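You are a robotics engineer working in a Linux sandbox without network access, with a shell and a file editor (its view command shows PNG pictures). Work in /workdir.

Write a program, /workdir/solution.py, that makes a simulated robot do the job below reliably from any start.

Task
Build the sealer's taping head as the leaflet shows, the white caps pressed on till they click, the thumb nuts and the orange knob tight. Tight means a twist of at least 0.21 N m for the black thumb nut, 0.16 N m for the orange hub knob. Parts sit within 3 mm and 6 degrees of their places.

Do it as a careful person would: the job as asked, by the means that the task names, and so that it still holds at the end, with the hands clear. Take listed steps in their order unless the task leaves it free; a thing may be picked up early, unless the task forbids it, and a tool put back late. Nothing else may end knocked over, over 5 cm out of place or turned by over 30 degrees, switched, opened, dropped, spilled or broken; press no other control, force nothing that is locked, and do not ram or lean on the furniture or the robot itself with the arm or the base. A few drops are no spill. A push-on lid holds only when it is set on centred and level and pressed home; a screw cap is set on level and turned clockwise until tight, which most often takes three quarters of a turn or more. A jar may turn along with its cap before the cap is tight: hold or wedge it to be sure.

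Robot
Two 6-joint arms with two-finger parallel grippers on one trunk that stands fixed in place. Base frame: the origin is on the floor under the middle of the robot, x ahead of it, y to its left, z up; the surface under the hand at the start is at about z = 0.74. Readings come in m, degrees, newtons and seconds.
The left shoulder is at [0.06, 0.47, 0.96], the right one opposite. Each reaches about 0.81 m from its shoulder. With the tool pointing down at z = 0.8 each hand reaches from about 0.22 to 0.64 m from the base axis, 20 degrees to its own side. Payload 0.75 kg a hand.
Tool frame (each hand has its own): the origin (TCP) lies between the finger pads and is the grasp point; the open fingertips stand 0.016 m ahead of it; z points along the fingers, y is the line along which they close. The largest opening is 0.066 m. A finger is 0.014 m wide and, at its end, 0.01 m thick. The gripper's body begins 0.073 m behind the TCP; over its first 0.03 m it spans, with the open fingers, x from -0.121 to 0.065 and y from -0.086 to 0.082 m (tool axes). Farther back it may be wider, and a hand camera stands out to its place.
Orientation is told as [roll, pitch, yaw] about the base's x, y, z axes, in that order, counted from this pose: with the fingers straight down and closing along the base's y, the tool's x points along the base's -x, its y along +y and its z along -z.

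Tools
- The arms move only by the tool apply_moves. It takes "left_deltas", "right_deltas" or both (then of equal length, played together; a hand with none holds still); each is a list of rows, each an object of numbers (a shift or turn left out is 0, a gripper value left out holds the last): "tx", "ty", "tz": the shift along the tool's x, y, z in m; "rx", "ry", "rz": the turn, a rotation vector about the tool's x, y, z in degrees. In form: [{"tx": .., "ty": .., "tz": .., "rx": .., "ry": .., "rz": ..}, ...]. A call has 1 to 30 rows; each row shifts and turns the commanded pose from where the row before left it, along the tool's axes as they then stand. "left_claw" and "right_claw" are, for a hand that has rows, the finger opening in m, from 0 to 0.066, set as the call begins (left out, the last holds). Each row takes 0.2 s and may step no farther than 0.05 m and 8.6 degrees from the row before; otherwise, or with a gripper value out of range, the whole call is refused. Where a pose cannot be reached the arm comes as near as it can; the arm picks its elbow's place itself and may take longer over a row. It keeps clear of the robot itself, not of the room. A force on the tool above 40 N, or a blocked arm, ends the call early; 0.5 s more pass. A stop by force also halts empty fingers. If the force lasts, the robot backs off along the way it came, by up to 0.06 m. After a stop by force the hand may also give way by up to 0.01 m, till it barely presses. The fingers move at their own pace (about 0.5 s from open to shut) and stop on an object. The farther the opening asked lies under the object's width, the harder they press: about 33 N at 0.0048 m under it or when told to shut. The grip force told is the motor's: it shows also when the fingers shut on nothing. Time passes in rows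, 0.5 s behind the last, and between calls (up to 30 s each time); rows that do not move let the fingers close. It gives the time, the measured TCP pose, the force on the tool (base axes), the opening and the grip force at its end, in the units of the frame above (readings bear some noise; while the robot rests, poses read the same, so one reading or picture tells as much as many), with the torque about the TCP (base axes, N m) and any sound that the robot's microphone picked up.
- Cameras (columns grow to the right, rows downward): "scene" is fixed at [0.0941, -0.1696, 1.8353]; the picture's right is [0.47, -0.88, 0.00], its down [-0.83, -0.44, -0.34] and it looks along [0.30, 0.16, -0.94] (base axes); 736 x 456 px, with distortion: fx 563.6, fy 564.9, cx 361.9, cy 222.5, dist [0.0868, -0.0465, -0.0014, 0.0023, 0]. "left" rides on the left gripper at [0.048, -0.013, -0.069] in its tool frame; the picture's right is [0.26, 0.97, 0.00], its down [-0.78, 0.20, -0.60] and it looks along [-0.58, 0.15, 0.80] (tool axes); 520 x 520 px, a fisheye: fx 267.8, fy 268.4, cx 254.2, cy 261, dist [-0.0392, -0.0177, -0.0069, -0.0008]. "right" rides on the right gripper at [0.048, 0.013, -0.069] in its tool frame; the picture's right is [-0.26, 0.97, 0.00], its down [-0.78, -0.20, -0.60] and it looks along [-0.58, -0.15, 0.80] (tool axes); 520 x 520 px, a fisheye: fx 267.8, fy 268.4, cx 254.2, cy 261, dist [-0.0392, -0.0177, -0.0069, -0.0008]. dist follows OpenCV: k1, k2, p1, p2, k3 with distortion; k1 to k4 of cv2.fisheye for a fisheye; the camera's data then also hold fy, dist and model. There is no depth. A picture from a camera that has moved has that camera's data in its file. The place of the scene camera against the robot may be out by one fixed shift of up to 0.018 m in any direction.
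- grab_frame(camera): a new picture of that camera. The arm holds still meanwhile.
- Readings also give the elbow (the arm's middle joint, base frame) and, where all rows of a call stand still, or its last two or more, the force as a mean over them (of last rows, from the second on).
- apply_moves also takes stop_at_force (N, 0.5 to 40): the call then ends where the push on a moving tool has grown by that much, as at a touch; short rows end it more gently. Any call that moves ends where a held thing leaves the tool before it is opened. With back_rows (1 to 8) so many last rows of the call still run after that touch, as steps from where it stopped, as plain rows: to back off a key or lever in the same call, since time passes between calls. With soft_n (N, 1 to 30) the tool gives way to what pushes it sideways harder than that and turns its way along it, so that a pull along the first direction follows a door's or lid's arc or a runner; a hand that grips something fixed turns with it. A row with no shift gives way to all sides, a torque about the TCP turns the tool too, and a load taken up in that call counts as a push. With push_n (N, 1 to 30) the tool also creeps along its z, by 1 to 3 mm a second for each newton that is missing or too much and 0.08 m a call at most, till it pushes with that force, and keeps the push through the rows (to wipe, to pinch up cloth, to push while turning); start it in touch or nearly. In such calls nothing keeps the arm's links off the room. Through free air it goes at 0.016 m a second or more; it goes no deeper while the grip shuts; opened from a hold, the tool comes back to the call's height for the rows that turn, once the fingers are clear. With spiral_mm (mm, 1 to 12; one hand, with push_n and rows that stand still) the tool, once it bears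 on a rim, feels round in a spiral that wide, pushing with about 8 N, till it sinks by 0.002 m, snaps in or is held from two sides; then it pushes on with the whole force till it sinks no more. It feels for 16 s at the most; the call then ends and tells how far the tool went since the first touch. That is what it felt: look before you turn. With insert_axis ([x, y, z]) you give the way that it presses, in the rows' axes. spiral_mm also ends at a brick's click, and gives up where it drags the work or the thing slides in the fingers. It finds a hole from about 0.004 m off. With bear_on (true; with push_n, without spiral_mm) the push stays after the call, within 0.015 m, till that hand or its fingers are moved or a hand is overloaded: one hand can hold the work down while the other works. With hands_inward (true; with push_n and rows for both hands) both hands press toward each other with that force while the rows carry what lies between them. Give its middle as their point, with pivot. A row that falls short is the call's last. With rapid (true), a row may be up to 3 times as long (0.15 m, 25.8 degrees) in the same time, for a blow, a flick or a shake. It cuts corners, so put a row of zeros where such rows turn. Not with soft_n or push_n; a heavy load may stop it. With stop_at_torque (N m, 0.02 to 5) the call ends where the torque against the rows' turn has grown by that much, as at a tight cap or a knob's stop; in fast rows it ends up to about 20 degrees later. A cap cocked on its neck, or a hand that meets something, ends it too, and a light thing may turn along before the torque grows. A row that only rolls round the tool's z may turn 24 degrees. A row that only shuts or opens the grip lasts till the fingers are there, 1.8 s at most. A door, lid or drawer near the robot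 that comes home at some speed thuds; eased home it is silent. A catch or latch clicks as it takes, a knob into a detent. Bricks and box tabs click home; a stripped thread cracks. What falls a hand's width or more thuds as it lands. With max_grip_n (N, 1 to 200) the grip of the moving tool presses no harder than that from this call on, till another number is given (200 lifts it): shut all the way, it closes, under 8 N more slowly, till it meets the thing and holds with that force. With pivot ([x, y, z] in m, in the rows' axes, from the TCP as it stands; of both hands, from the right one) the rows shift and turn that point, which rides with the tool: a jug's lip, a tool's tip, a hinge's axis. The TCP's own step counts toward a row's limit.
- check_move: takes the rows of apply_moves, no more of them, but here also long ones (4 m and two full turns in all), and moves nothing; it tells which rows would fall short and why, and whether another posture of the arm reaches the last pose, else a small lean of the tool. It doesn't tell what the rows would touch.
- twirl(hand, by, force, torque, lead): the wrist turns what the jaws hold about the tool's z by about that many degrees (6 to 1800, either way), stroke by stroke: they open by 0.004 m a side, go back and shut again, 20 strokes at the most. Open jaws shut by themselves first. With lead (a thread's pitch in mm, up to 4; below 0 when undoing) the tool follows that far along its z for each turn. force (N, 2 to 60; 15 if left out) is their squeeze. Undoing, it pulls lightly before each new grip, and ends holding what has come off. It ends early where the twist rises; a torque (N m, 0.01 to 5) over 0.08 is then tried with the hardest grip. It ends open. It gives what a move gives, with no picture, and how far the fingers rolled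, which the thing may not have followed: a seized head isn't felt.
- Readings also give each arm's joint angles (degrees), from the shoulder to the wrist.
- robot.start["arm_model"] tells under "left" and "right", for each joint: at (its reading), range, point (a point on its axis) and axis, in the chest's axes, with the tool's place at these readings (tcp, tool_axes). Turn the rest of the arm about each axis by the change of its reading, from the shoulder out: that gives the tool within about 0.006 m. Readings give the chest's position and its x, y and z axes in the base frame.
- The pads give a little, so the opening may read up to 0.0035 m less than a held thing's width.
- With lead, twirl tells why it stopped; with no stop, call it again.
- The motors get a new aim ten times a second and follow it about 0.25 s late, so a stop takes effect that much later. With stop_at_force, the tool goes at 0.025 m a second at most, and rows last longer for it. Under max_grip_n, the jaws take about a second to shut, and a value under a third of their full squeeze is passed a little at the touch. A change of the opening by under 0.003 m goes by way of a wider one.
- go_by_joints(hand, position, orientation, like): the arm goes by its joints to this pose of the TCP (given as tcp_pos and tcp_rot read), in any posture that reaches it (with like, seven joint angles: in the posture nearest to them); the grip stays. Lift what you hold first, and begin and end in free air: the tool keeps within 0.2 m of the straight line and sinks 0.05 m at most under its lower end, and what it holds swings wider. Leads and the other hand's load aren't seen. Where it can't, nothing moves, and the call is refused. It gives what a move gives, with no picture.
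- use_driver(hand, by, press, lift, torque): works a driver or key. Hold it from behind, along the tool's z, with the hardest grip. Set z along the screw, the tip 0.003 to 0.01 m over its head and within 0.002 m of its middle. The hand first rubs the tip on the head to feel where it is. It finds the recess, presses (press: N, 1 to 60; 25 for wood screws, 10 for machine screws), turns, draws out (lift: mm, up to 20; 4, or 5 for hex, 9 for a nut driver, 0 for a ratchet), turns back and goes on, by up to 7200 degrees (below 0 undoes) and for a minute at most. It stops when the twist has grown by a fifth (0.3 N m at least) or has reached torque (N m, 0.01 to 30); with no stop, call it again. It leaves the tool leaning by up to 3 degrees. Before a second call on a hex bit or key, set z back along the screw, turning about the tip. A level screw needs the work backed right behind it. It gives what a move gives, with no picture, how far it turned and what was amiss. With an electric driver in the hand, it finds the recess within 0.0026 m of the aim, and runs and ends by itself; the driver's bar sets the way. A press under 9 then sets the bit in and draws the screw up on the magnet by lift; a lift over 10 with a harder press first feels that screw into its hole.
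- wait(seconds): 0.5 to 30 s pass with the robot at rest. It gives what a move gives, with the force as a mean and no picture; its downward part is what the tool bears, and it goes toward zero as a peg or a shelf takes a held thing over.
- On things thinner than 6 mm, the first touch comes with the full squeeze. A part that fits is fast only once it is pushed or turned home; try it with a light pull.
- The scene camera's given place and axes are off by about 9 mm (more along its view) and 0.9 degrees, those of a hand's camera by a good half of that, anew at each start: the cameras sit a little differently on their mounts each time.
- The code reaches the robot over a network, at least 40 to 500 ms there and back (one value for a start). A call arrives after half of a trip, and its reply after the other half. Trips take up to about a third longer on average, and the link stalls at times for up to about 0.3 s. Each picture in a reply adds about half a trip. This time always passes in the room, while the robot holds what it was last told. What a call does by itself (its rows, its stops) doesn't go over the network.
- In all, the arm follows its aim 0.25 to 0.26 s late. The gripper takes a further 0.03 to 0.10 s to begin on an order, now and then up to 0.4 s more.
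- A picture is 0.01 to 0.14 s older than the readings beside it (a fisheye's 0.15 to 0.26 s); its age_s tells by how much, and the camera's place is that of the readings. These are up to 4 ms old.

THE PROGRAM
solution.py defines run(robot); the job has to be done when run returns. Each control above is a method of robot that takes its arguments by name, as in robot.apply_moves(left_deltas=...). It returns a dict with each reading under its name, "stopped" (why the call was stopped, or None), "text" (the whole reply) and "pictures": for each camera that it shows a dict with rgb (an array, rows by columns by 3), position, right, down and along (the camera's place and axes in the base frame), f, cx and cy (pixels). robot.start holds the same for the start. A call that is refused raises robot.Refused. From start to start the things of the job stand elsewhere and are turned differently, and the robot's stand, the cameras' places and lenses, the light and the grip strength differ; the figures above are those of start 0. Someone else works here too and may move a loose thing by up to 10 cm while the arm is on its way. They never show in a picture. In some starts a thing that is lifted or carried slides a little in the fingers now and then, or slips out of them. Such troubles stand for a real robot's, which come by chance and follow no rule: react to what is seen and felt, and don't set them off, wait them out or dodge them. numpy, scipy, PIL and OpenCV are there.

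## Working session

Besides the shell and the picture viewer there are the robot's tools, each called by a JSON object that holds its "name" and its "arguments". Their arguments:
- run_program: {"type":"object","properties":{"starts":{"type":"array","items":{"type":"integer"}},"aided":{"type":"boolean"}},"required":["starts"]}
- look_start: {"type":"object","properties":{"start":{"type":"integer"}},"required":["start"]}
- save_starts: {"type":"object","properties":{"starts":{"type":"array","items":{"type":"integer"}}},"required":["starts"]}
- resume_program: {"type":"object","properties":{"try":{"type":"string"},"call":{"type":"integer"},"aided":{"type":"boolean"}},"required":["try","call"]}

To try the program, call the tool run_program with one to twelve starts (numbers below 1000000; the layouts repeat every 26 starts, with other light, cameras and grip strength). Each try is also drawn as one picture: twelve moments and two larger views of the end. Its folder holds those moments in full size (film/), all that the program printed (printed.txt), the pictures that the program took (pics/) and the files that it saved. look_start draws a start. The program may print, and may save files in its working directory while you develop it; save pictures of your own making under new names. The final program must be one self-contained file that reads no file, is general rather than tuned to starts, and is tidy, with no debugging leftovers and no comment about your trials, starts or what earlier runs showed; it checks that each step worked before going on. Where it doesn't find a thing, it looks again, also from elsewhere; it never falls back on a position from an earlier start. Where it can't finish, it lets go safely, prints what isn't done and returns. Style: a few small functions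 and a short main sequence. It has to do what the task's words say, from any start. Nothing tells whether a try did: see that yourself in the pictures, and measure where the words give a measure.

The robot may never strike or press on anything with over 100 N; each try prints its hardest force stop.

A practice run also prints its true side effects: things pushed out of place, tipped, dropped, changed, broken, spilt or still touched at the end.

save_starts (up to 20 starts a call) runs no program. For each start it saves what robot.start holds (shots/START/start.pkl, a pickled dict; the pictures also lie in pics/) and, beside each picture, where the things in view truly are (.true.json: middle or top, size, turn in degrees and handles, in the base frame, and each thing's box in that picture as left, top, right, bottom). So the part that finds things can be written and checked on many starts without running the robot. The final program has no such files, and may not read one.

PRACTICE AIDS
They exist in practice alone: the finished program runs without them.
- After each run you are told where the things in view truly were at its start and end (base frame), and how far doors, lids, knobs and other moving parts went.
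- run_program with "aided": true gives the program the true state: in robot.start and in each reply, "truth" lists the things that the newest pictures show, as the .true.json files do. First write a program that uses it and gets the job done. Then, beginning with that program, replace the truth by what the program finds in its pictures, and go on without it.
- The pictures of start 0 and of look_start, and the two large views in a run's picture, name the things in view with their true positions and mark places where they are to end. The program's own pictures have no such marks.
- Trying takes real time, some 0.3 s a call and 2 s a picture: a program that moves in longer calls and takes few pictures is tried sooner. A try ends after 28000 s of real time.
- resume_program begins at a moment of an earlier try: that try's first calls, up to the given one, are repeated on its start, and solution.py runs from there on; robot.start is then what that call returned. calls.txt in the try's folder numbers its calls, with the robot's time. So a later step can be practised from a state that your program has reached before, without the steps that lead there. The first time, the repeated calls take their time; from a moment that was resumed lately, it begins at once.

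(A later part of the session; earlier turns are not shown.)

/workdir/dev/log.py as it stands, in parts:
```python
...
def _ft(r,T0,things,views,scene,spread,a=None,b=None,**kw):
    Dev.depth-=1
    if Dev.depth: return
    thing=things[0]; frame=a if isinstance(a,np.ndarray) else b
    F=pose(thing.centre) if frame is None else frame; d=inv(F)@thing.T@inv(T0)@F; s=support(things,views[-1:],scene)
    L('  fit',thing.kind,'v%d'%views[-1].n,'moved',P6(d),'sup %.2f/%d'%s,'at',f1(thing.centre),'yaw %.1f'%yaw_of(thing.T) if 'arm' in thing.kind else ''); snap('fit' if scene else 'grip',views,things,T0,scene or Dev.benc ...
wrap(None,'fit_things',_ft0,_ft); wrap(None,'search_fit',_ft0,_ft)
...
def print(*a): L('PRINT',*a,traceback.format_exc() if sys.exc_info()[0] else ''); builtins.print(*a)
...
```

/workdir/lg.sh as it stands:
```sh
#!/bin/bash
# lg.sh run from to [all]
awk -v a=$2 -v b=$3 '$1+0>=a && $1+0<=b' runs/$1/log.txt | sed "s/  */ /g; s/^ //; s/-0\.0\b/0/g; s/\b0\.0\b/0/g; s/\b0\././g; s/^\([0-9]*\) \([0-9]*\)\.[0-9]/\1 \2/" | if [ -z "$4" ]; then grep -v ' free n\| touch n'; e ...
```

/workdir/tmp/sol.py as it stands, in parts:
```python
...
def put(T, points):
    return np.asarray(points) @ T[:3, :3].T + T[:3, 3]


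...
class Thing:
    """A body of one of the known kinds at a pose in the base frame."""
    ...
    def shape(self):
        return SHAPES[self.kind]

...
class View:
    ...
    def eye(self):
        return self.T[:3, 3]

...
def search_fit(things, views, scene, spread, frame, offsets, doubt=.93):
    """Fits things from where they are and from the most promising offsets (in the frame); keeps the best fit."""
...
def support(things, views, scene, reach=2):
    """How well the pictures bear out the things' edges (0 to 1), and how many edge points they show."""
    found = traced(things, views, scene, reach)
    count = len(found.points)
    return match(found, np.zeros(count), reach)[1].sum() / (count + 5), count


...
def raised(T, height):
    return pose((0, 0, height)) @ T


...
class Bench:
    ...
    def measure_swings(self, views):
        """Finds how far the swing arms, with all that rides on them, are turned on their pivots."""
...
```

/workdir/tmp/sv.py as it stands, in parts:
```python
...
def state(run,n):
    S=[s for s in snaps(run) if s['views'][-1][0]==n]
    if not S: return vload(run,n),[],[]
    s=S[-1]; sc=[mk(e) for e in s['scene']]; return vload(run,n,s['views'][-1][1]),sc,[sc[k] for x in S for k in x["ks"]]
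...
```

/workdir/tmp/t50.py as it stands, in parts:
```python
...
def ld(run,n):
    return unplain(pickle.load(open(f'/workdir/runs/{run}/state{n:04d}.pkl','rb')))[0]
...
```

```bash
cd /workdir; W=160 ./lg.sh 024_start51 638 670 all | grep -v "fit\|cam"; grep -n "stopped" runs/024_start32/log.txt | cut -c1-200; W=160 ./lg.sh 024_start32 156 226 | grep -v "cam v" | cut -c1-150
```

```text
638 1442 r free n1 to [380.7 126.5 803.7] miss [.6 .6 1.7][.3 -.3 0] F[0 -.7 2.9] T[.22 .10 .20]
639 1443 r touch n3 to [381.1 126.9 793.2] miss [-.9 -.2 .2][-.1 .1 .3] F[-3.5 -10.5 6.8] T[-.21 -.07 -.29]
640 1445 r touch n3 to [380.9 126.7 781.0] miss [-.3 -.2 -.7][0 -.3 .1] F[-2.8 -10.0 6.2] T[.09 .07 .04]
641 1447 r touch n3 to [380.7 126.5 768.8] miss [.2 0 .3][0 0 -.1] F[-4.4 -9.9 6.2] T[-.03 -.03 .02]
642 1448 call right_claw=0 max_grip_n=200 gap 23.0 grip 32.8 F[-2.7 -7.8 6.0] T[-.03 .09 -.02] 
642 1448 AIM_AT
653 1511 r free n35 to [480.0 -99.6 853.7] miss [-.5 -3.3 -6.3][-1.6 .3 0] F[-2.0 -1.4 0] T[-.06 .04 .13]
655 1514 r free n3 to [480.0 -99.6 839.7] miss [.7 -1.8 -2.4][-.9 -.1 .1] F[10.7 6.7 -5.4] T[-.05 .02 .04]
657 1517 r free n4 to [480.0 -99.6 839.7] miss [0 -.9 -8.2][-.2 .6 .4] F[15.4 7.6 -7.8] T[.07 .15 .19]
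659 1518 r touch n1 to [480.0 -99.6 831.7] miss [-.8 -1.0 -2.2][-.4 .1 .2] F[15.0 6.8 -7.9] T[-.08 .10 .23]
659 1518 SLIP_ON 3 [-.8 -1.0 13.5]
660 1520 r free n1 to [480.0 -99.6 831.7] miss [-.9 -1.4 -2.8][-.5 .2 -.1] F[14.6 7.3 -7.6] T[-.04 .08 .23]
661 1521 r free n1 to [480.0 -99.6 831.7] miss [2.8 1.5 3.3][.4 -.5 .1] F[9.4 3.7 -8.2] T[-.09 .13 .22]
662 1523 r free n1 to [480.0 -99.6 831.7] miss [-1.0 .1 -.5][.1 0 0] F[13.7 5.8 -7.4] T[.09 .16 .10]
663 1524 r free n1 to [480.0 -99.6 831.2] miss [2.3 .6 1.5][0 -.6 -.1] F[-1.7 -.3 -9.1] T[.06 -.05 -.11]
664 1526 r free n1 to [480.0 -99.6 832.8] miss [-.5 -.4 -1.3][-.1 -.1 .1] F[6.9 4.9 -7.0] T[-.01 -.20 -.20]
664 1526 lined .8 [-.5 -.4 -.2]
665 1528 r touch n4 to [479.4 -100.0 821.7] miss [.5 .2 -1.7][-.3 .2 -.3] F[2.1 -.8 1.0] T[-.17 .10 .12]
665 1528 -> True [0 -.2 4.0] F[2.1 -.8 1.0] T[-.17 .10 .12]
665 1528 LOWER
666 1529 r touch n1 to [480.0 -99.8 815.0] miss [.5 -.6 1.6][0 .2 -.2] F[-2.9 -3.5 2.5] T[.11 .38 .33]
666 1529 lowered [.5 -.8 .6] for 0 F[-2.9 -3.5 2.5] T[.11 .38 .33]
667 1531 EXAMINE
668 1533 r free n3 to [491.3 -98.2 894.2] miss [1.9 2.2 7.4][.6 -.6 0] F[-1.4 -.4 -6.9] T[.06 -.20 -.21]
669 1539 r free n19 to [450.0 -126.1 920.0] miss [1.3 2.5 6.0][.7 -.5 -.2] F[2.8 1.9 -5.1] T[.21 -.18 .04]
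670 1539 DONE cover
670 1539 MOVE nut(386 -363 757 t0L s0.57) right cost 1.8 open 45 tilt 35>35 tcp [0 5.2 22.0] final [518.2 34.3 820.0]
958: 729 1915.7   call stop_at_torque=0.3 gap 26.4 grip 23.0 F[-7.7 6.1 -0.2] T[-0.16 -0.03 0.00] stopped in row 26 (left hand): the torque grew by the amount asked
1117: 883 2349.1   call stop_at_torque=0.3 gap 26.4 grip 25.8 F[-0.7 1.3 -0.1] T[-0.08 0.09 -0.35] stopped in row 16 (right hand): the torque grew by the amount asked
1206: 958 2542.0   call push_n=8 spiral_mm=3 gap 26.4 grip 32.5 F[-6.0 -5.4 5.6] T[0.00 0.11 0.15] the right tool went since the first touch: [0.0006, 0.0009, -0.0014] | stopped in row 2 (right hand):
1467:1183 3124.6   call push_n=8 spiral_mm=3 gap 39.0 grip 32.7 F[-6.5 -3.9 0.3] T[-0.20 0.17 0.09] the right tool went since the first touch: [-0.0007, -0.0001, -0.0009] | stopped in row 2 (right han
1471:1187 3132.2   call  gap 39.0 grip 33.3 F[-4.2 -5.9 -4.7] T[-0.29 0.02 -0.14] stopped in row 3 (right hand): the force on the tool passed its limit at 40 N
157 420 fit link v157 moved [-.3 .1 .4][-.3 -.2 -.1] sup .44/157 at [461.5 19.5 796.8] 
157 420 fit black arm v157 moved [0 -.2 0][0 0 .2] sup .44/151 at [441.9 86.9 788.8] yaw -146.5
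157 420 fit blue arm v157 moved [0 0 0][0 0 0] sup .43/95 at [429.2 -77.4 788.8] yaw 148.5
158 423 SLIP_ON 3 [-.3 0 19.6]
158 423 lined .8 [-.1 -.3 1.1]
159 426 -> True [-.3 -.8 9.9] F[1.1 .3 2.2] T[.22 .11 -.04]
159 426 LOWER
161 429 lowered [-1.7 -2.9 4.2] for 0 F[4.5 -3.6 9.2] T[.45 .20 -.04]
162 430 EXAMINE
165 439 fit black arm v165 moved [-.1 .8 0][0 0 -.8] sup .42/362 at [442.3 86.5 788.8] yaw -147.2
165 439 fit blue arm v165 moved [-.2 .1 0][0 0 -.4] sup .38/200 at [429.5 -77.4 788.8] yaw 148.2
165 439 fit link v165 moved [-.6 -1.5 11.0][.5 2.2 1.8] sup .37/143 at [464.7 17.8 785.4] 
169 448 fit black arm v169 moved [0 .3 0][0 0 -.2] sup .42/287 at [442.4 86.4 788.8] yaw -147.4
169 448 fit blue arm v169 moved [-.1 0 0][0 0 .1] sup .24/192 at [429.5 -77.5 788.8] yaw 148.2
169 448 fit link v169 moved [.3 -2.6 8.3][.9 3.6 1.0] sup .73/150 at [466.3 18.2 782.7] 
169 448 NOT ON link
169 448 MOVE link(466 18 783 t4 s0.51) left cost 1.1 open 36 tilt -14>-10 tcp [12.8 0 9.0] final [463.5 18.4 770.0]
172 460 fit link v172 moved [-.6 -1.1 -.3][.1 -1.2 -.1] sup .57/209 at [465.7 17.1 782.5] 
174 463 fit link v174 moved [-.2 -.3 0][.2 .1 0] sup .48/184 at [465.5 16.8 782.5] 
178 471 call left_claw=0 max_grip_n=200 gap 17.3 grip 33.0 F[-13.1 12.3 1.8] T[-.02 -.17 .04] 
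178 471 AIM_AT
180 475 fit link v180 moved [.4 .9 .4][.1 .3 0] sup .41/149 at [462.0 18.8 813.3] 
180 475 fit black arm v180 moved [.1 0 0][0 0 -.4] sup .40/208 at [442.2 86.5 788.8] yaw -147.8
180 475 fit blue arm v180 moved [.2 0 0][0 0 .1] sup .41/115 at [429.4 -77.5 788.8] yaw 148.3
182 478 fit link v182 moved [.5 .5 1.6][-.3 -1.3 .3] sup .44/153 at [460.9 19.0 795.5] 
182 478 fit black arm v182 moved [.1 -.5 0][0 0 .4] sup .42/146 at [442.0 86.6 788.8] yaw -147.4
182 478 fit blue arm v182 moved [.1 0 0][0 0 .1] sup .48/74 at [429.2 -77.5 788.8] yaw 148.4
184 482 fit link v184 moved [.1 .2 .7][-.2 -.5 0] sup .44/155 at [463.5 17.8 800.7] 
184 482 fit black arm v184 moved [0 -.3 0][0 0 .4] sup .43/151 at [441.9 86.8 788.8] yaw -147.0
184 482 fit blue arm v184 moved [0 0 0][0 0 0] sup .44/87 at [429.2 -77.5 788.8] yaw 148.4
185 485 SLIP_ON 3 [-.2 .4 18.9]
185 485 lined .8 [-.5 0 .4]
186 487 -> True [.9 1.7 9.2] F[-7.8 5.8 2.9] T[.31 .09 -.17]
186 487 LOWER
188 490 lowered [0 .4 4.5] for 0 F[-2.8 4.0 10.1] T[.30 .23 -.01]
189 491 EXAMINE
192 500 fit black arm v192 moved [-.4 .2 0][0 0 4.1] sup .41/372 at [443.4 85.3 788.8] yaw -142.9
192 500 fit blue arm v192 moved [-.5 .1 0][0 0 -.4] sup .37/199 at [429.7 -77.6 788.8] yaw 148.0
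192 500 fit link v192 moved [.1 -.7 8.3][.2 .5 1.5] sup .39/151 at [463.6 19.6 782.7] 
196 510 fit black arm v196 moved [-.1 .2 0][0 0 -.2] sup .41/272 at [443.6 85.2 788.8] yaw -143.1
196 510 fit blue arm v196 moved [-.2 -.1 0][0 0 .2] sup .27/194 at [429.9 -77.7 788.8] yaw 148.2
196 510 fit link v196 moved [1.0 -.4 8.3][-.3 3.3 -.1] sup .55/199 at [463.7 20.6 782.7] 
196 510 NOT ON link
196 510 MOVE link(464 21 783 t3 s0.45) left cost .9 open 36 tilt -13>-10 tcp [12.8 0 9.0] final [463.0 19.5 770.0]
199 522 fit link v199 moved [-.9 -.9 -.9][.8 .2 -.4] sup .56/209 at [462.9 19.7 781.8] 
201 525 fit link v201 moved [-.1 0 -.1][-.1 .2 0] sup .44/175 at [462.7 19.7 781.7] 
205 533 call left_claw=0 max_grip_n=200 gap 17.2 grip 33.7 F[4.6 -4.3 7.2] T[.20 .18 -.05] 
205 533 AIM_AT
207 537 fit link v207 moved [.3 .7 -.3][0 .9 .1] sup .39/151 at [462.3 20.3 845.0] 
207 537 fit black arm v207 moved [.7 -.1 0][0 0 -.4] sup .44/199 at [442.9 85.0 788.8] yaw -143.5
207 537 fit blue arm v207 moved [.1 0 0][0 0 .3] sup .37/201 at [429.7 -77.8 788.8] yaw 148.5
209 540 fit link v209 moved [-.2 .1 .2][-.1 -.1 0] sup .43/148 at [465.0 18.2 830.2] 
209 540 fit black arm v209 moved [.1 -.1 0][0 0 .1] sup .43/199 at [442.7 85.1 788.8] yaw -143.4
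209 540 fit blue arm v209 moved [0 0 0][0 0 0] sup .39/177 at [429.7 -77.8 788.8] yaw 148.6
213 548 lined 1.5 [-.1 .3 -.9]
215 552 SLIP_ON 3 [.6 .2 19.0]
215 552 lined .8 [0 .7 .5]
216 554 -> True [.6 1.0 8.2] F[-.1 2.4 2.8] T[.23 .17 -.16]
216 554 LOWER
217 556 lowered [1.0 .9 .4] for 0 F[-2.2 3.5 8.5] T[.23 .17 -.04]
218 557 EXAMINE
222 567 fit black arm v222 moved [.1 -.4 0][0 0 .9] sup .42/372 at [442.6 85.0 788.8] yaw -142.6
222 567 fit blue arm v222 moved [.4 -.1 0][0 0 -2.8] sup .39/192 at [430.5 -75.9 788.8] yaw 145.8
222 567 fit link v222 moved [.3 -.1 .6][-.2 -1.2 .4] sup .36/165 at [462.8 20.6 775.0] 
226 577 fit black arm v226 moved [0 0 0][0 0 0] sup .40/255 at [442.7 85.0 788.8] yaw -142.5
226 577 fit blue arm v226 moved [.2 -.3 0][0 0 .1] sup .30/194 at [430.5 -75.5 788.8] yaw 145.9
226 577 fit link v226 moved [1.0 .6 .8][-.5 -.4 -.6] sup .53/189 at [462.2 21.7 775.2] 
226 577 DONE link
226 577 MOVE red roller(436 -318 775 t0L s0.75) right cost .4 open 66 tilt 20>20 tcp [-1.3 1.3 32.7] final [396.3 49.4 762.0]
```

```bash
cd /workdir; cp -r src tmp/src_v18; cd tmp; cat ed1.py t50.py; cat ../src/f_find.py; W=160 ../lg.sh 2>/dev/null; cd ..; grep -n "cam v\|fit cap" runs/024_start41/log.txt | awk '$2>=1335' | head -20 | cut -c1-140; grep "cam v" runs/024_start51/log.txt | tail -5 | cut -c1-140
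```

```text
import re
def sub(f,a,b,n=1):
    p='/workdir/src/'+f; s=open(p).read(); assert s.count(a)>=1,(f,a); assert n!=1 or s.count(a)==1,(f,a,s.count(a)); open(p,'w').write(s.replace(a,b))
def between(f,a,b,new):
    p='/workdir/src/'+f; s=open(p).read(); i=s.index(a); j=s.index(b,i); open(p,'w').write(s[:i]+new+s[j:])
from dv import *
import sys
exec(open('/workdir/dev/log.py').read().split('def save_state')[0].split('class Dev')[0])
src=open('/workdir/dev/log.py').read(); exec(src[src.index('def plain'):src.index('def load_state')])
def ld(run,n):
    return unplain(pickle.load(open(f'/workdir/runs/{run}/state{n:04d}.pkl','rb')))[0]
def tilt(T): return np.degrees(np.arccos(np.clip(-T[2,2],-1,1)))*(1 if T[2,0]<=0 else -1)
if __name__=='__main__':
    b=ld('017_start52',369); print(b.plate.T[:3,3])
    cap=b.loose('cap')[0]; seat=b.stages[1][-1]; print(seat.T[:3,3],cap.centre)
    p=b.planner(cap); print('effort',p.effort)
    for T,c,o in p.sources: print([c[a].min() for a in (0,1)])
    for drop in (0,):
        c,s=p.leaving(seat.T,seat.entry+25,0); print('leave',[c[a].min() for a in (0,1)])
        for a in (0,1):
            ok=np.flatnonzero(np.isfinite(c[a,:,0])); print(a,[(int(round(tilt(seat.T@p.grasps[w,s[a,w]]))),round(float(c[a,w,0]),1)) for w in ok][:40])
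    print([ (t.kind,t.centre.round()) for t in b.scene if length(t.centre-seat.part.centre)<120])
    print(b.spots(cap))


# ---------------------------------------------------------------- finding things

def plate_guesses(view):
    """Poses at which a yellow slab of the plate's size might lie on the table."""
    points = grid(np.arange(100, 750, 8), np.arange(-450, 450, 8), [TABLE + 16])[:, :, 0]
    pixels = view.pixels(points)
    yellow = (COLOURS['yellow'][view.at(view.code, pixels)] - .35) * view.at(view.clear, pixels)
    for yaw in (0, -12, 12, -24, 24):
        local = grid(np.arange(-160, 161, 8), np.arange(-160, 161, 8)) @ turn('z', yaw)[:2, :2]
        score = cv2.filter2D(yellow.astype(np.float32), -1, (abs(local) < (55, 150)).all(-1).astype(np.float32))
        score[(abs(points[..., :2] - (430, 0)) > (160, 220)).any(-1)] = 0
        yield pose(points.reshape(-1, 3)[score.argmax()] - (0, 0, 16), turn('z', yaw))


def first_sight_of_plate(view):
    """The plate as this view, whose pose is only roughly known, puts it; the view's pose is corrected to match."""
    start, best = view.T, (0, None, view.T)
    for guess in plate_guesses(view):
        view.T, plate = start, Thing('plate', guess)
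        fit_things([plate], [view], [], (20, 20, 6, 2, 2, 6), 40)
        fit_things([plate], [view], [], (10, 10, 6, 2, 2, 3), 20)
        level = pose((*plate.T[:2, 3], TABLE), turn('z', spin_of(plate.T[:3, :3])[2]))
        best = max(best, (support([plate], [view], [])[0], level, level @ inv(plate.T) @ start), key=lambda b: b[0])
    view.T = best[2]
    return Thing('plate', best[1]) if best[0] > .3 else None


UPRIGHT, LYING, UPTURNED = (turn('y', angle) for angle in (0, 90, 180))
CYLINDER = [(UPRIGHT, [0]), (LYING, range(0, 180, 12))]
ONE_SIDED = [(UPRIGHT, [0]), (UPTURNED, [0]), (LYING, range(0, 360, 20))]
ANY_YAW = [(UPRIGHT, range(0, 360, 4))]
SWING = ANY_YAW + [(turn('x', side), range(0, 360, 6)) for side in (90, -90)]
# For each kind: how many there are, and the ways it can rest with the yaws at which each looks different.
STOCK = {
    'board': (1, ANY_YAW), 'leaflet': (1, [(turn('y', -62), range(-30, 31, 2))]), 'cover': (1, ANY_YAW),
    'roll': (1, [(UPRIGHT, [0])]), 'hub': (1, [(UPRIGHT, range(0, 120, 10))]),
    'black arm': (1, SWING), 'blue arm': (1, SWING),
    'link': (1, [(UPRIGHT, range(0, 180, 2))]), 'rack': (1, []),
    'red roller': (1, CYLINDER), 'black roller': (1, CYLINDER), 'brass roller': (1, CYLINDER),
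    'knob': (1, [(UPRIGHT, range(0, 60, 10)), (UPTURNED, range(0, 60, 10)), (LYING, range(0, 360, 20))]),
    'white roller': (2, CYLINDER), 'nut': (3, ONE_SIDED), 'cap': (2, ONE_SIDED), 'tube': (3, CYLINDER)}
FURNITURE, SCREWS, FASTENERS = ('plate', 'board', 'leaflet', 'rack'), ('nut', 'knob'), ('nut', 'knob', 'cap')
LEVELS = TABLE + np.array((0, 10, 16, 80))


class Volume:
    """For each cell of a box and each colour, the share of the views that see this colour there."""
    CELL, LOW, HIGH = 3, np.array((190, -790, TABLE + 2)), np.array((860, 790, TABLE + 102))
    CHANNELS = ['green', 'brass', 'red', 'orange', 'blue', 'wood', 'brown', 'black', 'white', 'grey']
    ALIKE = {'yellow': ['brass'], 'steel': ['grey', 'white'], 'grey': ['grey', 'white'], 'white': ['white', 'grey'],
             'bush': ['white', 'grey'], 'core': ['wood'], 'ruddy': ['red', 'orange'], 'hole': []}

    def __init__(self, views, on_table=None):
        self.cells = grid(*(np.arange(a, b, self.CELL) for a, b in zip(self.LOW, self.HIGH)))
        self.shares = np.zeros(self.cells.shape[:3] + (len(self.CHANNELS),), np.uint8)
        self.unseen = np.zeros(self.cells.shape[:3], np.uint8)
        table = np.stack([COLOURS[c] * 255 for c in self.CHANNELS], 1).astype(np.uint8)
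        for k in range(0, len(self.cells), 16):
            cells = self.cells[k:k + 16]
            total, weights = np.zeros(self.shares[k:k + 16].shape, np.float32), np.zeros(cells.shape[:3], np.float32)
            for view in views:
                near = (length(cells[:, :, 0] - view.eye) < 480) & (view.at(view.clear, view.pixels(cells[:, :, 0])) > 0)
                pixels = view.pixels(cells[near])
                weight = view.at(view.clear, pixels) * np.float32(300 / length(cells[near] - view.eye)) ** 2
                weights[near] += weight
                total[near] += table[view.at(view.code, pixels)] * weight[..., None]
            self.shares[k:k + 16] = total / (weights[..., None] + .2)
            self.unseen[k:k + 16] = 255 * .2 / (weights + .2)
        if on_table is None:
            green = cv2.erode(np.uint8(self.shares[:, :, 0, 0] > 150), np.ones((5, 5)))
            on_table = cv2.dilate(cv2.fillConvexPoly(0 * green, cv2.convexHull(cv2.findNonZero(green)), 1), np.ones((3, 3)))
        self.on_table, self.open = on_table, self.shares * cv2.dilate(on_table, np.ones((9, 9)))[..., None, None]

    def holds(self, thing):
        """Whether the thing is over the table."""
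        cell = np.clip((thing.centre - self.LOW)[:2] / self.CELL, 0, np.array(self.on_table.shape) - 1).astype(int)
        return thing.kind == 'leaflet' or self.on_table[tuple(cell)]

    def channels(self, colour):
        return [self.CHANNELS.index(c) for c in self.ALIKE.get(colour, [colour])]

    def explain(self, thing):
        """Takes a thing's own colours out of the cells above and below it."""
        if thing.kind == 'leaflet':
            local = put(inv(thing.T), self.cells[:, :, 0])
            self.open[(abs(local[..., 1]) < 225) & (local[..., 2] < 15)] = 0
        for solid, frame in zip(thing.shape.solids, thing.shape.frames):
            ring = outline(solid._replace(r=solid.r + 3), 2)[0]
            points = put(thing.T @ frame, [(*p, z) for p in ring for z in (solid.z0, solid.z1)])
            hull = cv2.convexHull(np.rint((points - self.LOW)[:, 1::-1] / self.CELL).astype(np.int32))
            under = cv2.fillConvexPoly(0 * self.on_table, hull, 1) > 0
            haze = points[:, 2].max() + (20 if 'grey' in self.ALIKE.get(solid.colour, '') else 200)
            for channel in self.channels(solid.colour):
                self.open[under, :int((haze - self.LOW[2]) / self.CELL), channel] = 0

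    def guesses(self, kind, rest, yaws, count):
        """Scores and poses at which the colours inside a thing of this kind fit and those round it do not."""
        shape, found = SHAPES[kind], []
        channel = self.channels(shape.solids[0].colour)[0]
        fresh, seen = np.pad(self.open[..., channel], 1), np.pad(self.shares[..., channel] + self.unseen, 1, 'edge')

        def share(volume, cells, offsets):
            index = np.clip(cells[:, None] + np.rint(offsets / self.CELL).astype(int) + 1, 1, np.array(volume.shape) - 1)
            return volume[index[..., 0], index[..., 1], index[..., 2]].mean(1) / 255

        lowest = (shape.rims[:, :3] @ rest[2]).min()
        inside, outside = shape.probes(rest)
        first = inside[inside[:, 2].argmax()]
        anchors = np.argwhere(self.open[..., channel] > 110)
        feet = self.LOW[2] + self.CELL * anchors[:, 2] - first[2] + lowest
        anchors = anchors[abs(feet[:, None] - LEVELS[:1 if kind in FURNITURE else 4 if kind in SCREWS else 3]).min(1) <= 1.5]
        for yaw in yaws:
            rot, cells = turn('z', yaw), anchors
            for probes, keep in ((8, 300 + 6000 // len(yaws)), (80, 20 + 1000 // len(yaws))):
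                score = share(fresh, cells, (inside[:probes] - first) @ rot.T)
                score -= .8 * share(seen, cells, (outside[:probes] - first) @ rot.T)
                best = np.argsort(-score)[:keep]
                cells, score = cells[best], score[best]
            found += zip(score, poses(self.LOW + self.CELL * cells - rot @ first, rot @ rest))
        found = sorted((f for f in found if f[0] > .15), key=lambda f: -f[0])
        places = np.array([T for _, T in found]).reshape(-1, 4, 4)
        centres, axes = places[:, :3] @ (*shape.centre, 1), places[:, :3, 0 if shape.radius > 55 else 2]
        left, chosen = np.arange(len(found)), []
        while len(left) and len(chosen) < count:
            chosen.append(left[0])
            left = left[(length(centres[left] - centres[left[0]]) > 12) | (axes[left] @ axes[left[0]] < .7)]
        return [found[k] for k in chosen]


def views_of(thing, views, count=5):
    """The views that show the thing largest."""
    points = put(thing.T, thing.shape.rims[::4, :3])
    worth = [view.at(view.clear, view.pixels(points)).mean() / length(thing.centre - view.eye) ** 2 for view in views]
    return [views[k] for k in np.argsort(worth)[::-1][:count] if worth[k] > 0] or views[:1]


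def levelled(T):
    """The nearest turn at which the pose's z axis is upright or level."""
    twist = np.cross(T[:3, 2], unit(T[:3, 2] * ((0, 0, 1) if abs(T[2, 2]) > .7 else (1, 1, 0))))
    return spin(np.degrees(np.arcsin(length(twist))) * unit(twist)) @ T[:3, :3]


def settle(thing, views, scene):
    """Fits a thing freely, and takes it to rest level on a known surface if that fits the views about as well."""
    lean = min(10, 500 / thing.shape.radius)
    fit_things([thing], views, scene, (5, 5, 5, lean, lean, 8), 10 if thing.shape.radius < 70 else 20)
    free, thing.support, thing.level = thing.T, support([thing], views, scene)[0], False
    T = pose(thing.centre, levelled(free)) @ pose(-thing.shape.centre)
    drop = LEVELS - put(T, thing.shape.rims[:, :3])[:, 2].min()
    if abs(drop).min() < 4 and free[:3, 2] @ T[:3, 2] > .96 and thing.support > .15:
        thing.T = pose((0, 0, drop[abs(drop).argmin()])) @ T
        fit_things([thing], views, scene, (2, 2, .5, .1, .1, 3), 3)
        flat = support([thing], views, scene)[0]
        thing.level = flat > .88 * thing.support
        thing.T, thing.support = (thing.T, flat) if thing.level else (free, thing.support)


def intrudes(thing, others):
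    """Whether the thing reaches into the table or into one of the others."""
    points = put(thing.T, thing.shape.skin[::len(thing.shape.skin) // 150])
    return points[:, 2].min() < TABLE - 2.5 - thing.shape.radius / 30 or any(
        np.mean(other.shape.distance(put(inv(other.T), points)) < (3 if other.kind == 'leaflet' else -2)) > .06
        or (other.kind == thing.kind and length(other.centre - thing.centre) < 12) for other in others)


def credit(thing, scene, phantoms):
    """The thing's support, less if it is small and rests on nothing known or was found wanting there before."""
    points = put(thing.T, thing.shape.skin[::len(thing.shape.skin) // 150]) - (0, 0, 3)
    floats = thing.shape.radius < 45 and points[:, 2].min() > TABLE + 1 and all(
        other.shape.distance(put(inv(other.T), points)).min() > 1 for other in scene)
    doubts = sum(other.kind == thing.kind and length(other.centre - thing.centre) < 10 for other in phantoms)
    return thing.support * .7 ** (floats + doubts)


def rack_guesses(views, scene):
    """The rack is mostly hidden by the cover, but the link lies across its rails."""
    places = [pose((*put(link.T, (x, y, 0))[:2], TABLE), turn('z', spin_of(link.T[:3, :3])[2] + yaw))
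              for link in scene if link.kind == 'link'
              for x in (-10, 0, 10) for y in range(-80, 81, 20) for yaw in (-6, 0, 6)]
    racks = [Thing('rack', T) for T in places]
    return sorted(racks, key=lambda rack: -support([rack], views_of(rack, views, 3), scene, 6)[0])[:6]


def find(kind, count, volume, views, scene, phantoms):
    """The things of this kind, up to count of them, that the views bear out."""
    queue, tried, found = list(enumerate(rack_guesses(views, scene))) if kind == 'rack' else [], [], []
    for rest in STOCK[kind][1]:
        things = [(score, Thing(kind, T)) for score, T in volume.guesses(kind, *rest, 60 if kind == 'tube' else 6 * count)]
        by_edges = sorted(things, key=lambda entry: -support([entry[1]], views_of(entry[1], views, 3), [], 4)[0])
        things = dict.fromkeys(thing for pair in zip(things, by_edges) for _, thing in pair)
        queue += zip(range(8 * count), things)
    for rank, thing in sorted(queue, key=lambda entry: entry[0]):
        if rank > 2 * count and sum(thing.support > (.3 if kind in ('board', 'leaflet') else .42) for thing in found) == count:
            break
        seen_in = views_of(thing, views, 5 if thing.shape.radius < 100 else 8)
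        settle(thing, seen_in, scene)
        fits = [thing]
        for shift in (-7, 7) if .2 < thing.support < .42 and abs(thing.T[2, 2]) < .3 and kind != 'leaflet' else ():
            fits.append(Thing(kind, thing.T @ pose((0, 0, shift))))
            settle(fits[-1], seen_in, scene)
        for fit in fits:
            fit.support = credit(fit, scene, phantoms)
        tried, found = [t for t in tried + fits if t.support > .23], []
        for thing in sorted(tried, key=lambda t: -t.support):
            if len(found) < count and volume.holds(thing) and not intrudes(thing, scene + found):
                found.append(thing)
    return found


def take_stock(views, scene, on_table=None, phantoms=()):
    """Adds to the scene all that it lacks and the views show; gives the map of the table top."""
    volume = Volume(views, on_table)
    for thing in scene:
        volume.explain(thing)
    for kind, (count, _) in STOCK.items():
        count -= sum(thing.kind == kind for thing in scene)
        for thing in find(kind, count, volume, views, scene, phantoms) if count else ():
            scene.append(thing)
            volume.explain(thing)
    return volume.on_table
1253:1014 2484.5   cam v1014 moved [1.6 0.3 -0.5][-0.14 0.17 0.08] sup 0.46/182 0.65/242
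1268:1025 2510.8   cam v1025 moved [0.4 0.1 -1.0][-0.07 -0.09 0.04] sup 0.43/303 0.48/283
1271:1027 2513.3   cam v1027 moved [-0.3 -0.3 0.0][-0.02 -0.02 0.00] sup 0.42/297 0.48/292
1288:1038 2532.8   cam v1038 moved [0.5 -0.1 -1.0][-0.07 -0.09 0.09] sup 0.42/304 0.49/323
1291:1040 2535.5   cam v1040 moved [-0.0 0.1 0.3][-0.04 -0.05 -0.02] sup 0.42/299 0.47/290
1306:1049 2565.4   cam v1049 moved [0.6 0.0 -1.1][-0.09 -0.08 0.04] sup 0.40/302 0.50/329
1309:1051 2568.2   cam v1051 moved [-0.3 -0.3 0.1][-0.01 -0.04 0.02] sup 0.40/297 0.47/281
1324:1060 2597.5   cam v1060 moved [0.4 -0.3 -1.1][-0.09 -0.10 0.10] sup 0.40/302 0.51/286
1327:1062 2600.4   cam v1062 moved [-0.2 0.2 0.2][0.02 -0.07 -0.01] sup 0.40/298 0.49/278
1341:1073 2635.8   cam v1073 moved [1.2 1.2 -0.8][-0.30 0.37 -0.05] sup 0.39/265 0.56/327
1347:1075 2641.2   cam v1075 moved [0.7 0.8 -0.9][-0.20 0.12 -0.06] sup 0.42/251 0.46/284
1414:1152 2890.1   cam v1152 moved [1.2 1.0 -0.8][-0.30 0.37 -0.04] sup 0.39/266 0.56/327
1429:1162 2910.8   cam v1162 moved [0.3 -0.1 0.9][0.05 0.03 0.01] sup 0.37/172 0.40/119
1432:1164 2913.6   cam v1164 moved [0.0 0.1 0.2][0.02 0.07 0.01] sup 0.34/179 0.39/116
1449:1176 2935.2   cam v1176 moved [-0.2 0.5 1.2][-0.08 -0.05 0.21] sup 0.51/48 0.61/171
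1464:1198 3030.7   cam v1198 moved [0.0 -0.0 -0.0][0.00 0.00 -0.00] sup 0.00/0 0.00/0
1467:1200 3033.3   cam v1200 moved [-0.0 0.0 0.0][0.00 0.00 -0.00] sup 0.00/0 0.00/0
1485:1213 3057.6   cam v1213 moved [-0.1 0.3 1.1][-0.06 -0.03 0.22] sup 0.39/42 0.62/171
1503:1227 3089.8   cam v1227 moved [0.4 0.1 -0.0][-0.08 0.10 -0.05] sup 0.33/193 0.33/97
1506:1229 3092.8   cam v1229 moved [0.1 0.4 -0.7][-0.01 0.02 0.02] sup 0.31/174 0.32/92
1393 3372.7   cam v1393 moved [0.0 -0.0 -0.3][-0.16 -0.01 -0.05] sup 0.37/163 0.54/364
1395 3376.6   cam v1395 moved [-0.2 0.3 -0.1][-0.17 -0.03 0.07] sup 0.44/335 0.50/393
1397 3384.8   cam v1397 moved [0.1 -0.5 -0.5][-0.08 -0.03 0.04] sup 0.34/180 0.63/179
1405 3400.2   cam v1405 moved [0.1 -0.1 -0.7][-0.18 0.03 -0.03] sup 0.38/164 0.55/363
1407 3404.0   cam v1407 moved [-0.1 0.2 0.1][-0.15 -0.05 0.06] sup 0.44/334 0.52/393
```

```bash
cd /workdir/tmp; cat > t80.py <<'E'
from t50 import *
from sv import *
def check(run,state_n,ns):
    b=ld(run,state_n)
    for n in ns:
        vs=[state(run,k)[0] for k in n]
        b.measure_swings(vs)
        for seat in b.stages[1][3:]:
            others=[o for o in b.scene if o is not seat.part]
            found=Thing('cap',seat.part.T); rims=found.shape.rims[:,:3]
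            s=search_fit([found],vs,others,(.7,.7,3,1.5,1.5,2),found.T,[raised(np.eye(4),h) for h in np.arange(4,seat.entry+14,4)])
            print(run,n,'sup %.2f'%s,support([found],vs,others),'lift %.1f'%(put(found.T,rims)-put(seat.part.T,rims))[:,2].max(),(found.T-seat.part.T)[:3,3].round(1))
check('024_start51',1227,[(1393,),(1395,),(1393,1395),(1405,1407)])
import re
ns=[int(l.split()[0]) for l in open('../runs/024_start41/log.txt') if ' cam v' in l and int(l.split()[0])>1335]; print(ns)
check('024_start41',1213,[ns[0:1],ns[1:2],ns[0:2],ns[-2:]])
E
python3 t80.py; python3 sv.py 024_start51 1 1393r 1395r 1407r
```

```text
024_start51 (1393,) sup 0.47 (np.float64(0.4667226923345606), 29) lift -0.3 [ 0.3 -0.2 -0.4]
024_start51 (1393,) sup 0.65 (np.float64(0.6544904565812351), 76) lift 3.9 [-3.   0.5  3.3]
024_start51 (1395,) sup 0.41 (np.float64(0.41010982217530956), 82) lift -0.3 [-0.   0.  -0.4]
024_start51 (1395,) sup 0.21 (np.float64(0.21006323636516344), 56) lift -5.6 [-0.1 -0.4 -5.6]
024_start51 (1393, 1395) sup 0.41 (np.float64(0.41406022880716886), 110) lift 0.1 [ 0.2 -0.3 -0. ]
024_start51 (1393, 1395) sup 0.42 (np.float64(0.4168030514929912), 158) lift 3.0 [-2.8  0.5  2.4]
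024_start51 (1405, 1407) sup 0.49 (np.float64(0.4868917544531524), 108) lift 0.1 [ 0.2 -0.3 -0. ]
024_start51 (1405, 1407) sup 0.42 (np.float64(0.41840994177347385), 158) lift 1.5 [-2.7  0.5  1. ]
[1337, 1339, 1341, 1348, 1350, 1352, 1359, 1361, 1363, 1370, 1372, 1374, 1383, 1385, 1387, 1396, 1398, 1400, 1409, 1411, 1413]
024_start41 [1337] sup 0.00 (np.float64(0.0), 0) lift 0.0 [-0.  0.  0.]
024_start41 [1337] sup 0.31 (np.float64(0.30741091519029773), 80) lift -2.7 [-1.   1.2 -2.8]
024_start41 [1339] sup 0.35 (np.float64(0.3512712101023258), 81) lift -0.1 [-0.  -0.  -0.2]
024_start41 [1339] sup 0.07 (np.float64(0.07157724963693753), 81) lift 2.4 [-0.1 -0.1  2.4]
024_start41 [1337, 1339] sup 0.35 (np.float64(0.3523396364311893), 81) lift -0.1 [-0.2  0.  -0.2]
024_start41 [1337, 1339] sup 0.17 (np.float64(0.1715950059687812), 161) lift 0.5 [-1.   1.5  0.3]
024_start41 [1411, 1413] sup 0.38 (np.float64(0.3798865869181438), 148) lift 0.8 [ 0.1 -0.5  0.6]
024_start41 [1411, 1413] sup 0.12 (np.float64(0.124317435856054), 162) lift -0.2 [ 0.3  0.3 -0.2]
```

View /workdir/tmp/m0.png

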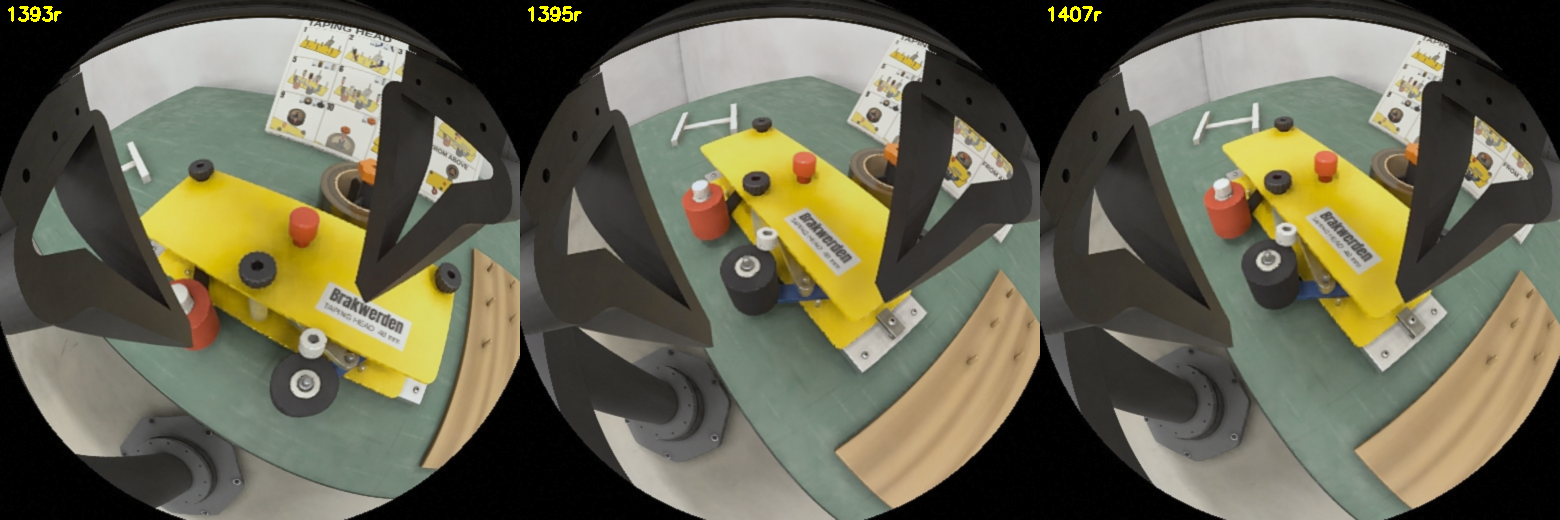

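```bash
cd /workdir; cat > tmp/t81.py <<'E'
import re,glob,collections,numpy as np
D=collections.defaultdict(list)
for f in sorted(glob.glob('runs/01[5-9]*/log.txt')+glob.glob('runs/02*/log.txt')):
    last=None
    for l in open(f):
        m=re.search(r'fit (.*?) v\d+ moved \[(.*?)\]\[(.*?)\] sup ([\d.]+)/(\d+)',l)
        if m: last=m
        m=re.search(r'\d (DONE|ON|NOT ON) (.*)',l)
        if m and last and last[1]==m[2].strip():
            v=np.array(last[2].split(),float); D[m[2].strip(),m[1]].append((np.hypot(*v[:2]),v[2],float(last[4]),f[5:-8],l.split()[0]))
for k,v in sorted(D.items()):
    a=np.array([x[:3] for x in v]); print(k,len(v),'lat',np.percentile(a[:,0],(50,90,100)).round(1),'z',np.percentile(a[:,1],(0,10,50,90,100)).round(1),'sup',np.percentile(a[:,2],(0,10,50)).round(2))
for x in D['cap','DONE']+D['cap','ON']:
    if x[0]>1.2 or x[1]<-1.2: print(x)
E
python3 tmp/t81.py
```

```text
('black arm', 'DONE') 21 lat [0.2 0.6 0.7] z [-0.5 -0.2  0.1  0.6  0.7] sup [0.36 0.37 0.41]
('black roller', 'DONE') 19 lat [0.7 1.2 1.3] z [-1.  -0.8 -0.5 -0.1  0.3] sup [0.66 0.68 0.72]
('blue arm', 'DONE') 20 lat [0.2 0.4 0.4] z [-0.6 -0.5 -0.   0.3  0.5] sup [0.4  0.41 0.44]
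('blue arm', 'NOT ON') 3 lat [1.  1.3 1.4] z [10.1 10.1 10.3 21.3 24. ] sup [0.03 0.09 0.32]
('brass roller', 'DONE') 15 lat [0.4 0.6 0.6] z [-0.5 -0.1  0.4  0.6  0.6] sup [0.34 0.34 0.36]
('cap', 'DONE') 32 lat [0.4 0.5 0.7] z [-0.5  0.   0.4  0.8  1.3] sup [0.47 0.5  0.53]
('cap', 'NOT ON') 2 lat [0. 0. 0.] z [0. 0. 0. 0. 0.] sup [0. 0. 0.]
('cap', 'ON') 29 lat [0.3 0.9 1.2] z [0.4 0.7 1.4 2.3 2.6] sup [0.46 0.5  0.52]
('cover', 'DONE') 17 lat [1.  1.3 1.3] z [-1.6 -0.5  0.4  0.6  1. ] sup [0.34 0.55 0.57]
('hub', 'DONE') 17 lat [0.5 0.9 1.1] z [-0.6  0.1  0.5  1.3  1.5] sup [0.29 0.32 0.33]
('knob', 'DONE') 14 lat [0.7 1.1 1.4] z [-1.2 -0.4  0.8  2.2  2.3] sup [0.26 0.34 0.39]
('knob', 'ON') 15 lat [0.6 0.9 1.2] z [ 6.9  7.8  9.3  9.8 10. ] sup [0.25 0.37 0.52]
('link', 'DONE') 19 lat [0.5 1.8 5.2] z [-2.  -1.1 -0.2  1.5  1.7] sup [0.41 0.44 0.51]
('link', 'NOT ON') 4 lat [1.8 2.5 2.6] z [8.3 8.3 8.3 8.4 8.5] sup [0.53 0.54 0.64]
('nut', 'DONE') 43 lat [0.4 0.8 0.8] z [-1.8 -1.6 -0.7  0.5  1.1] sup [0.4  0.42 0.51]
('nut', 'NOT ON') 1 lat [0.3 0.3 0.3] z [4.2 4.2 4.2 4.2 4.2] sup [0.06 0.06 0.06]
('nut', 'ON') 47 lat [0.9 1.1 1.2] z [-1.5  5.   6.   7.2 10.2] sup [0.18 0.44 0.52]
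('red roller', 'DONE') 19 lat [0.4 0.8 1. ] z [-1.  -0.9 -0.2  0.2  0.6] sup [0.71 0.73 0.75]
('roll', 'DONE') 16 lat [1.  1.4 1.8] z [-1.1 -0.8  0.2  1.2  1.7] sup [0.45 0.46 0.51]
('tube', 'DONE') 54 lat [0.4 0.8 2.4] z [-0.8 -0.2  0.8  1.8  2.3] sup [0.14 0.48 0.5 ]
('white roller', 'DONE') 29 lat [0.4 0.7 0.9] z [-0.1  0.3  1.   1.6  1.9] sup [0.43 0.5  0.6 ]
('white roller', 'NOT ON') 2 lat [1.8 1.9 1.9] z [70.4 70.5 71.  71.5 71.6] sup [0.03 0.03 0.04]
```

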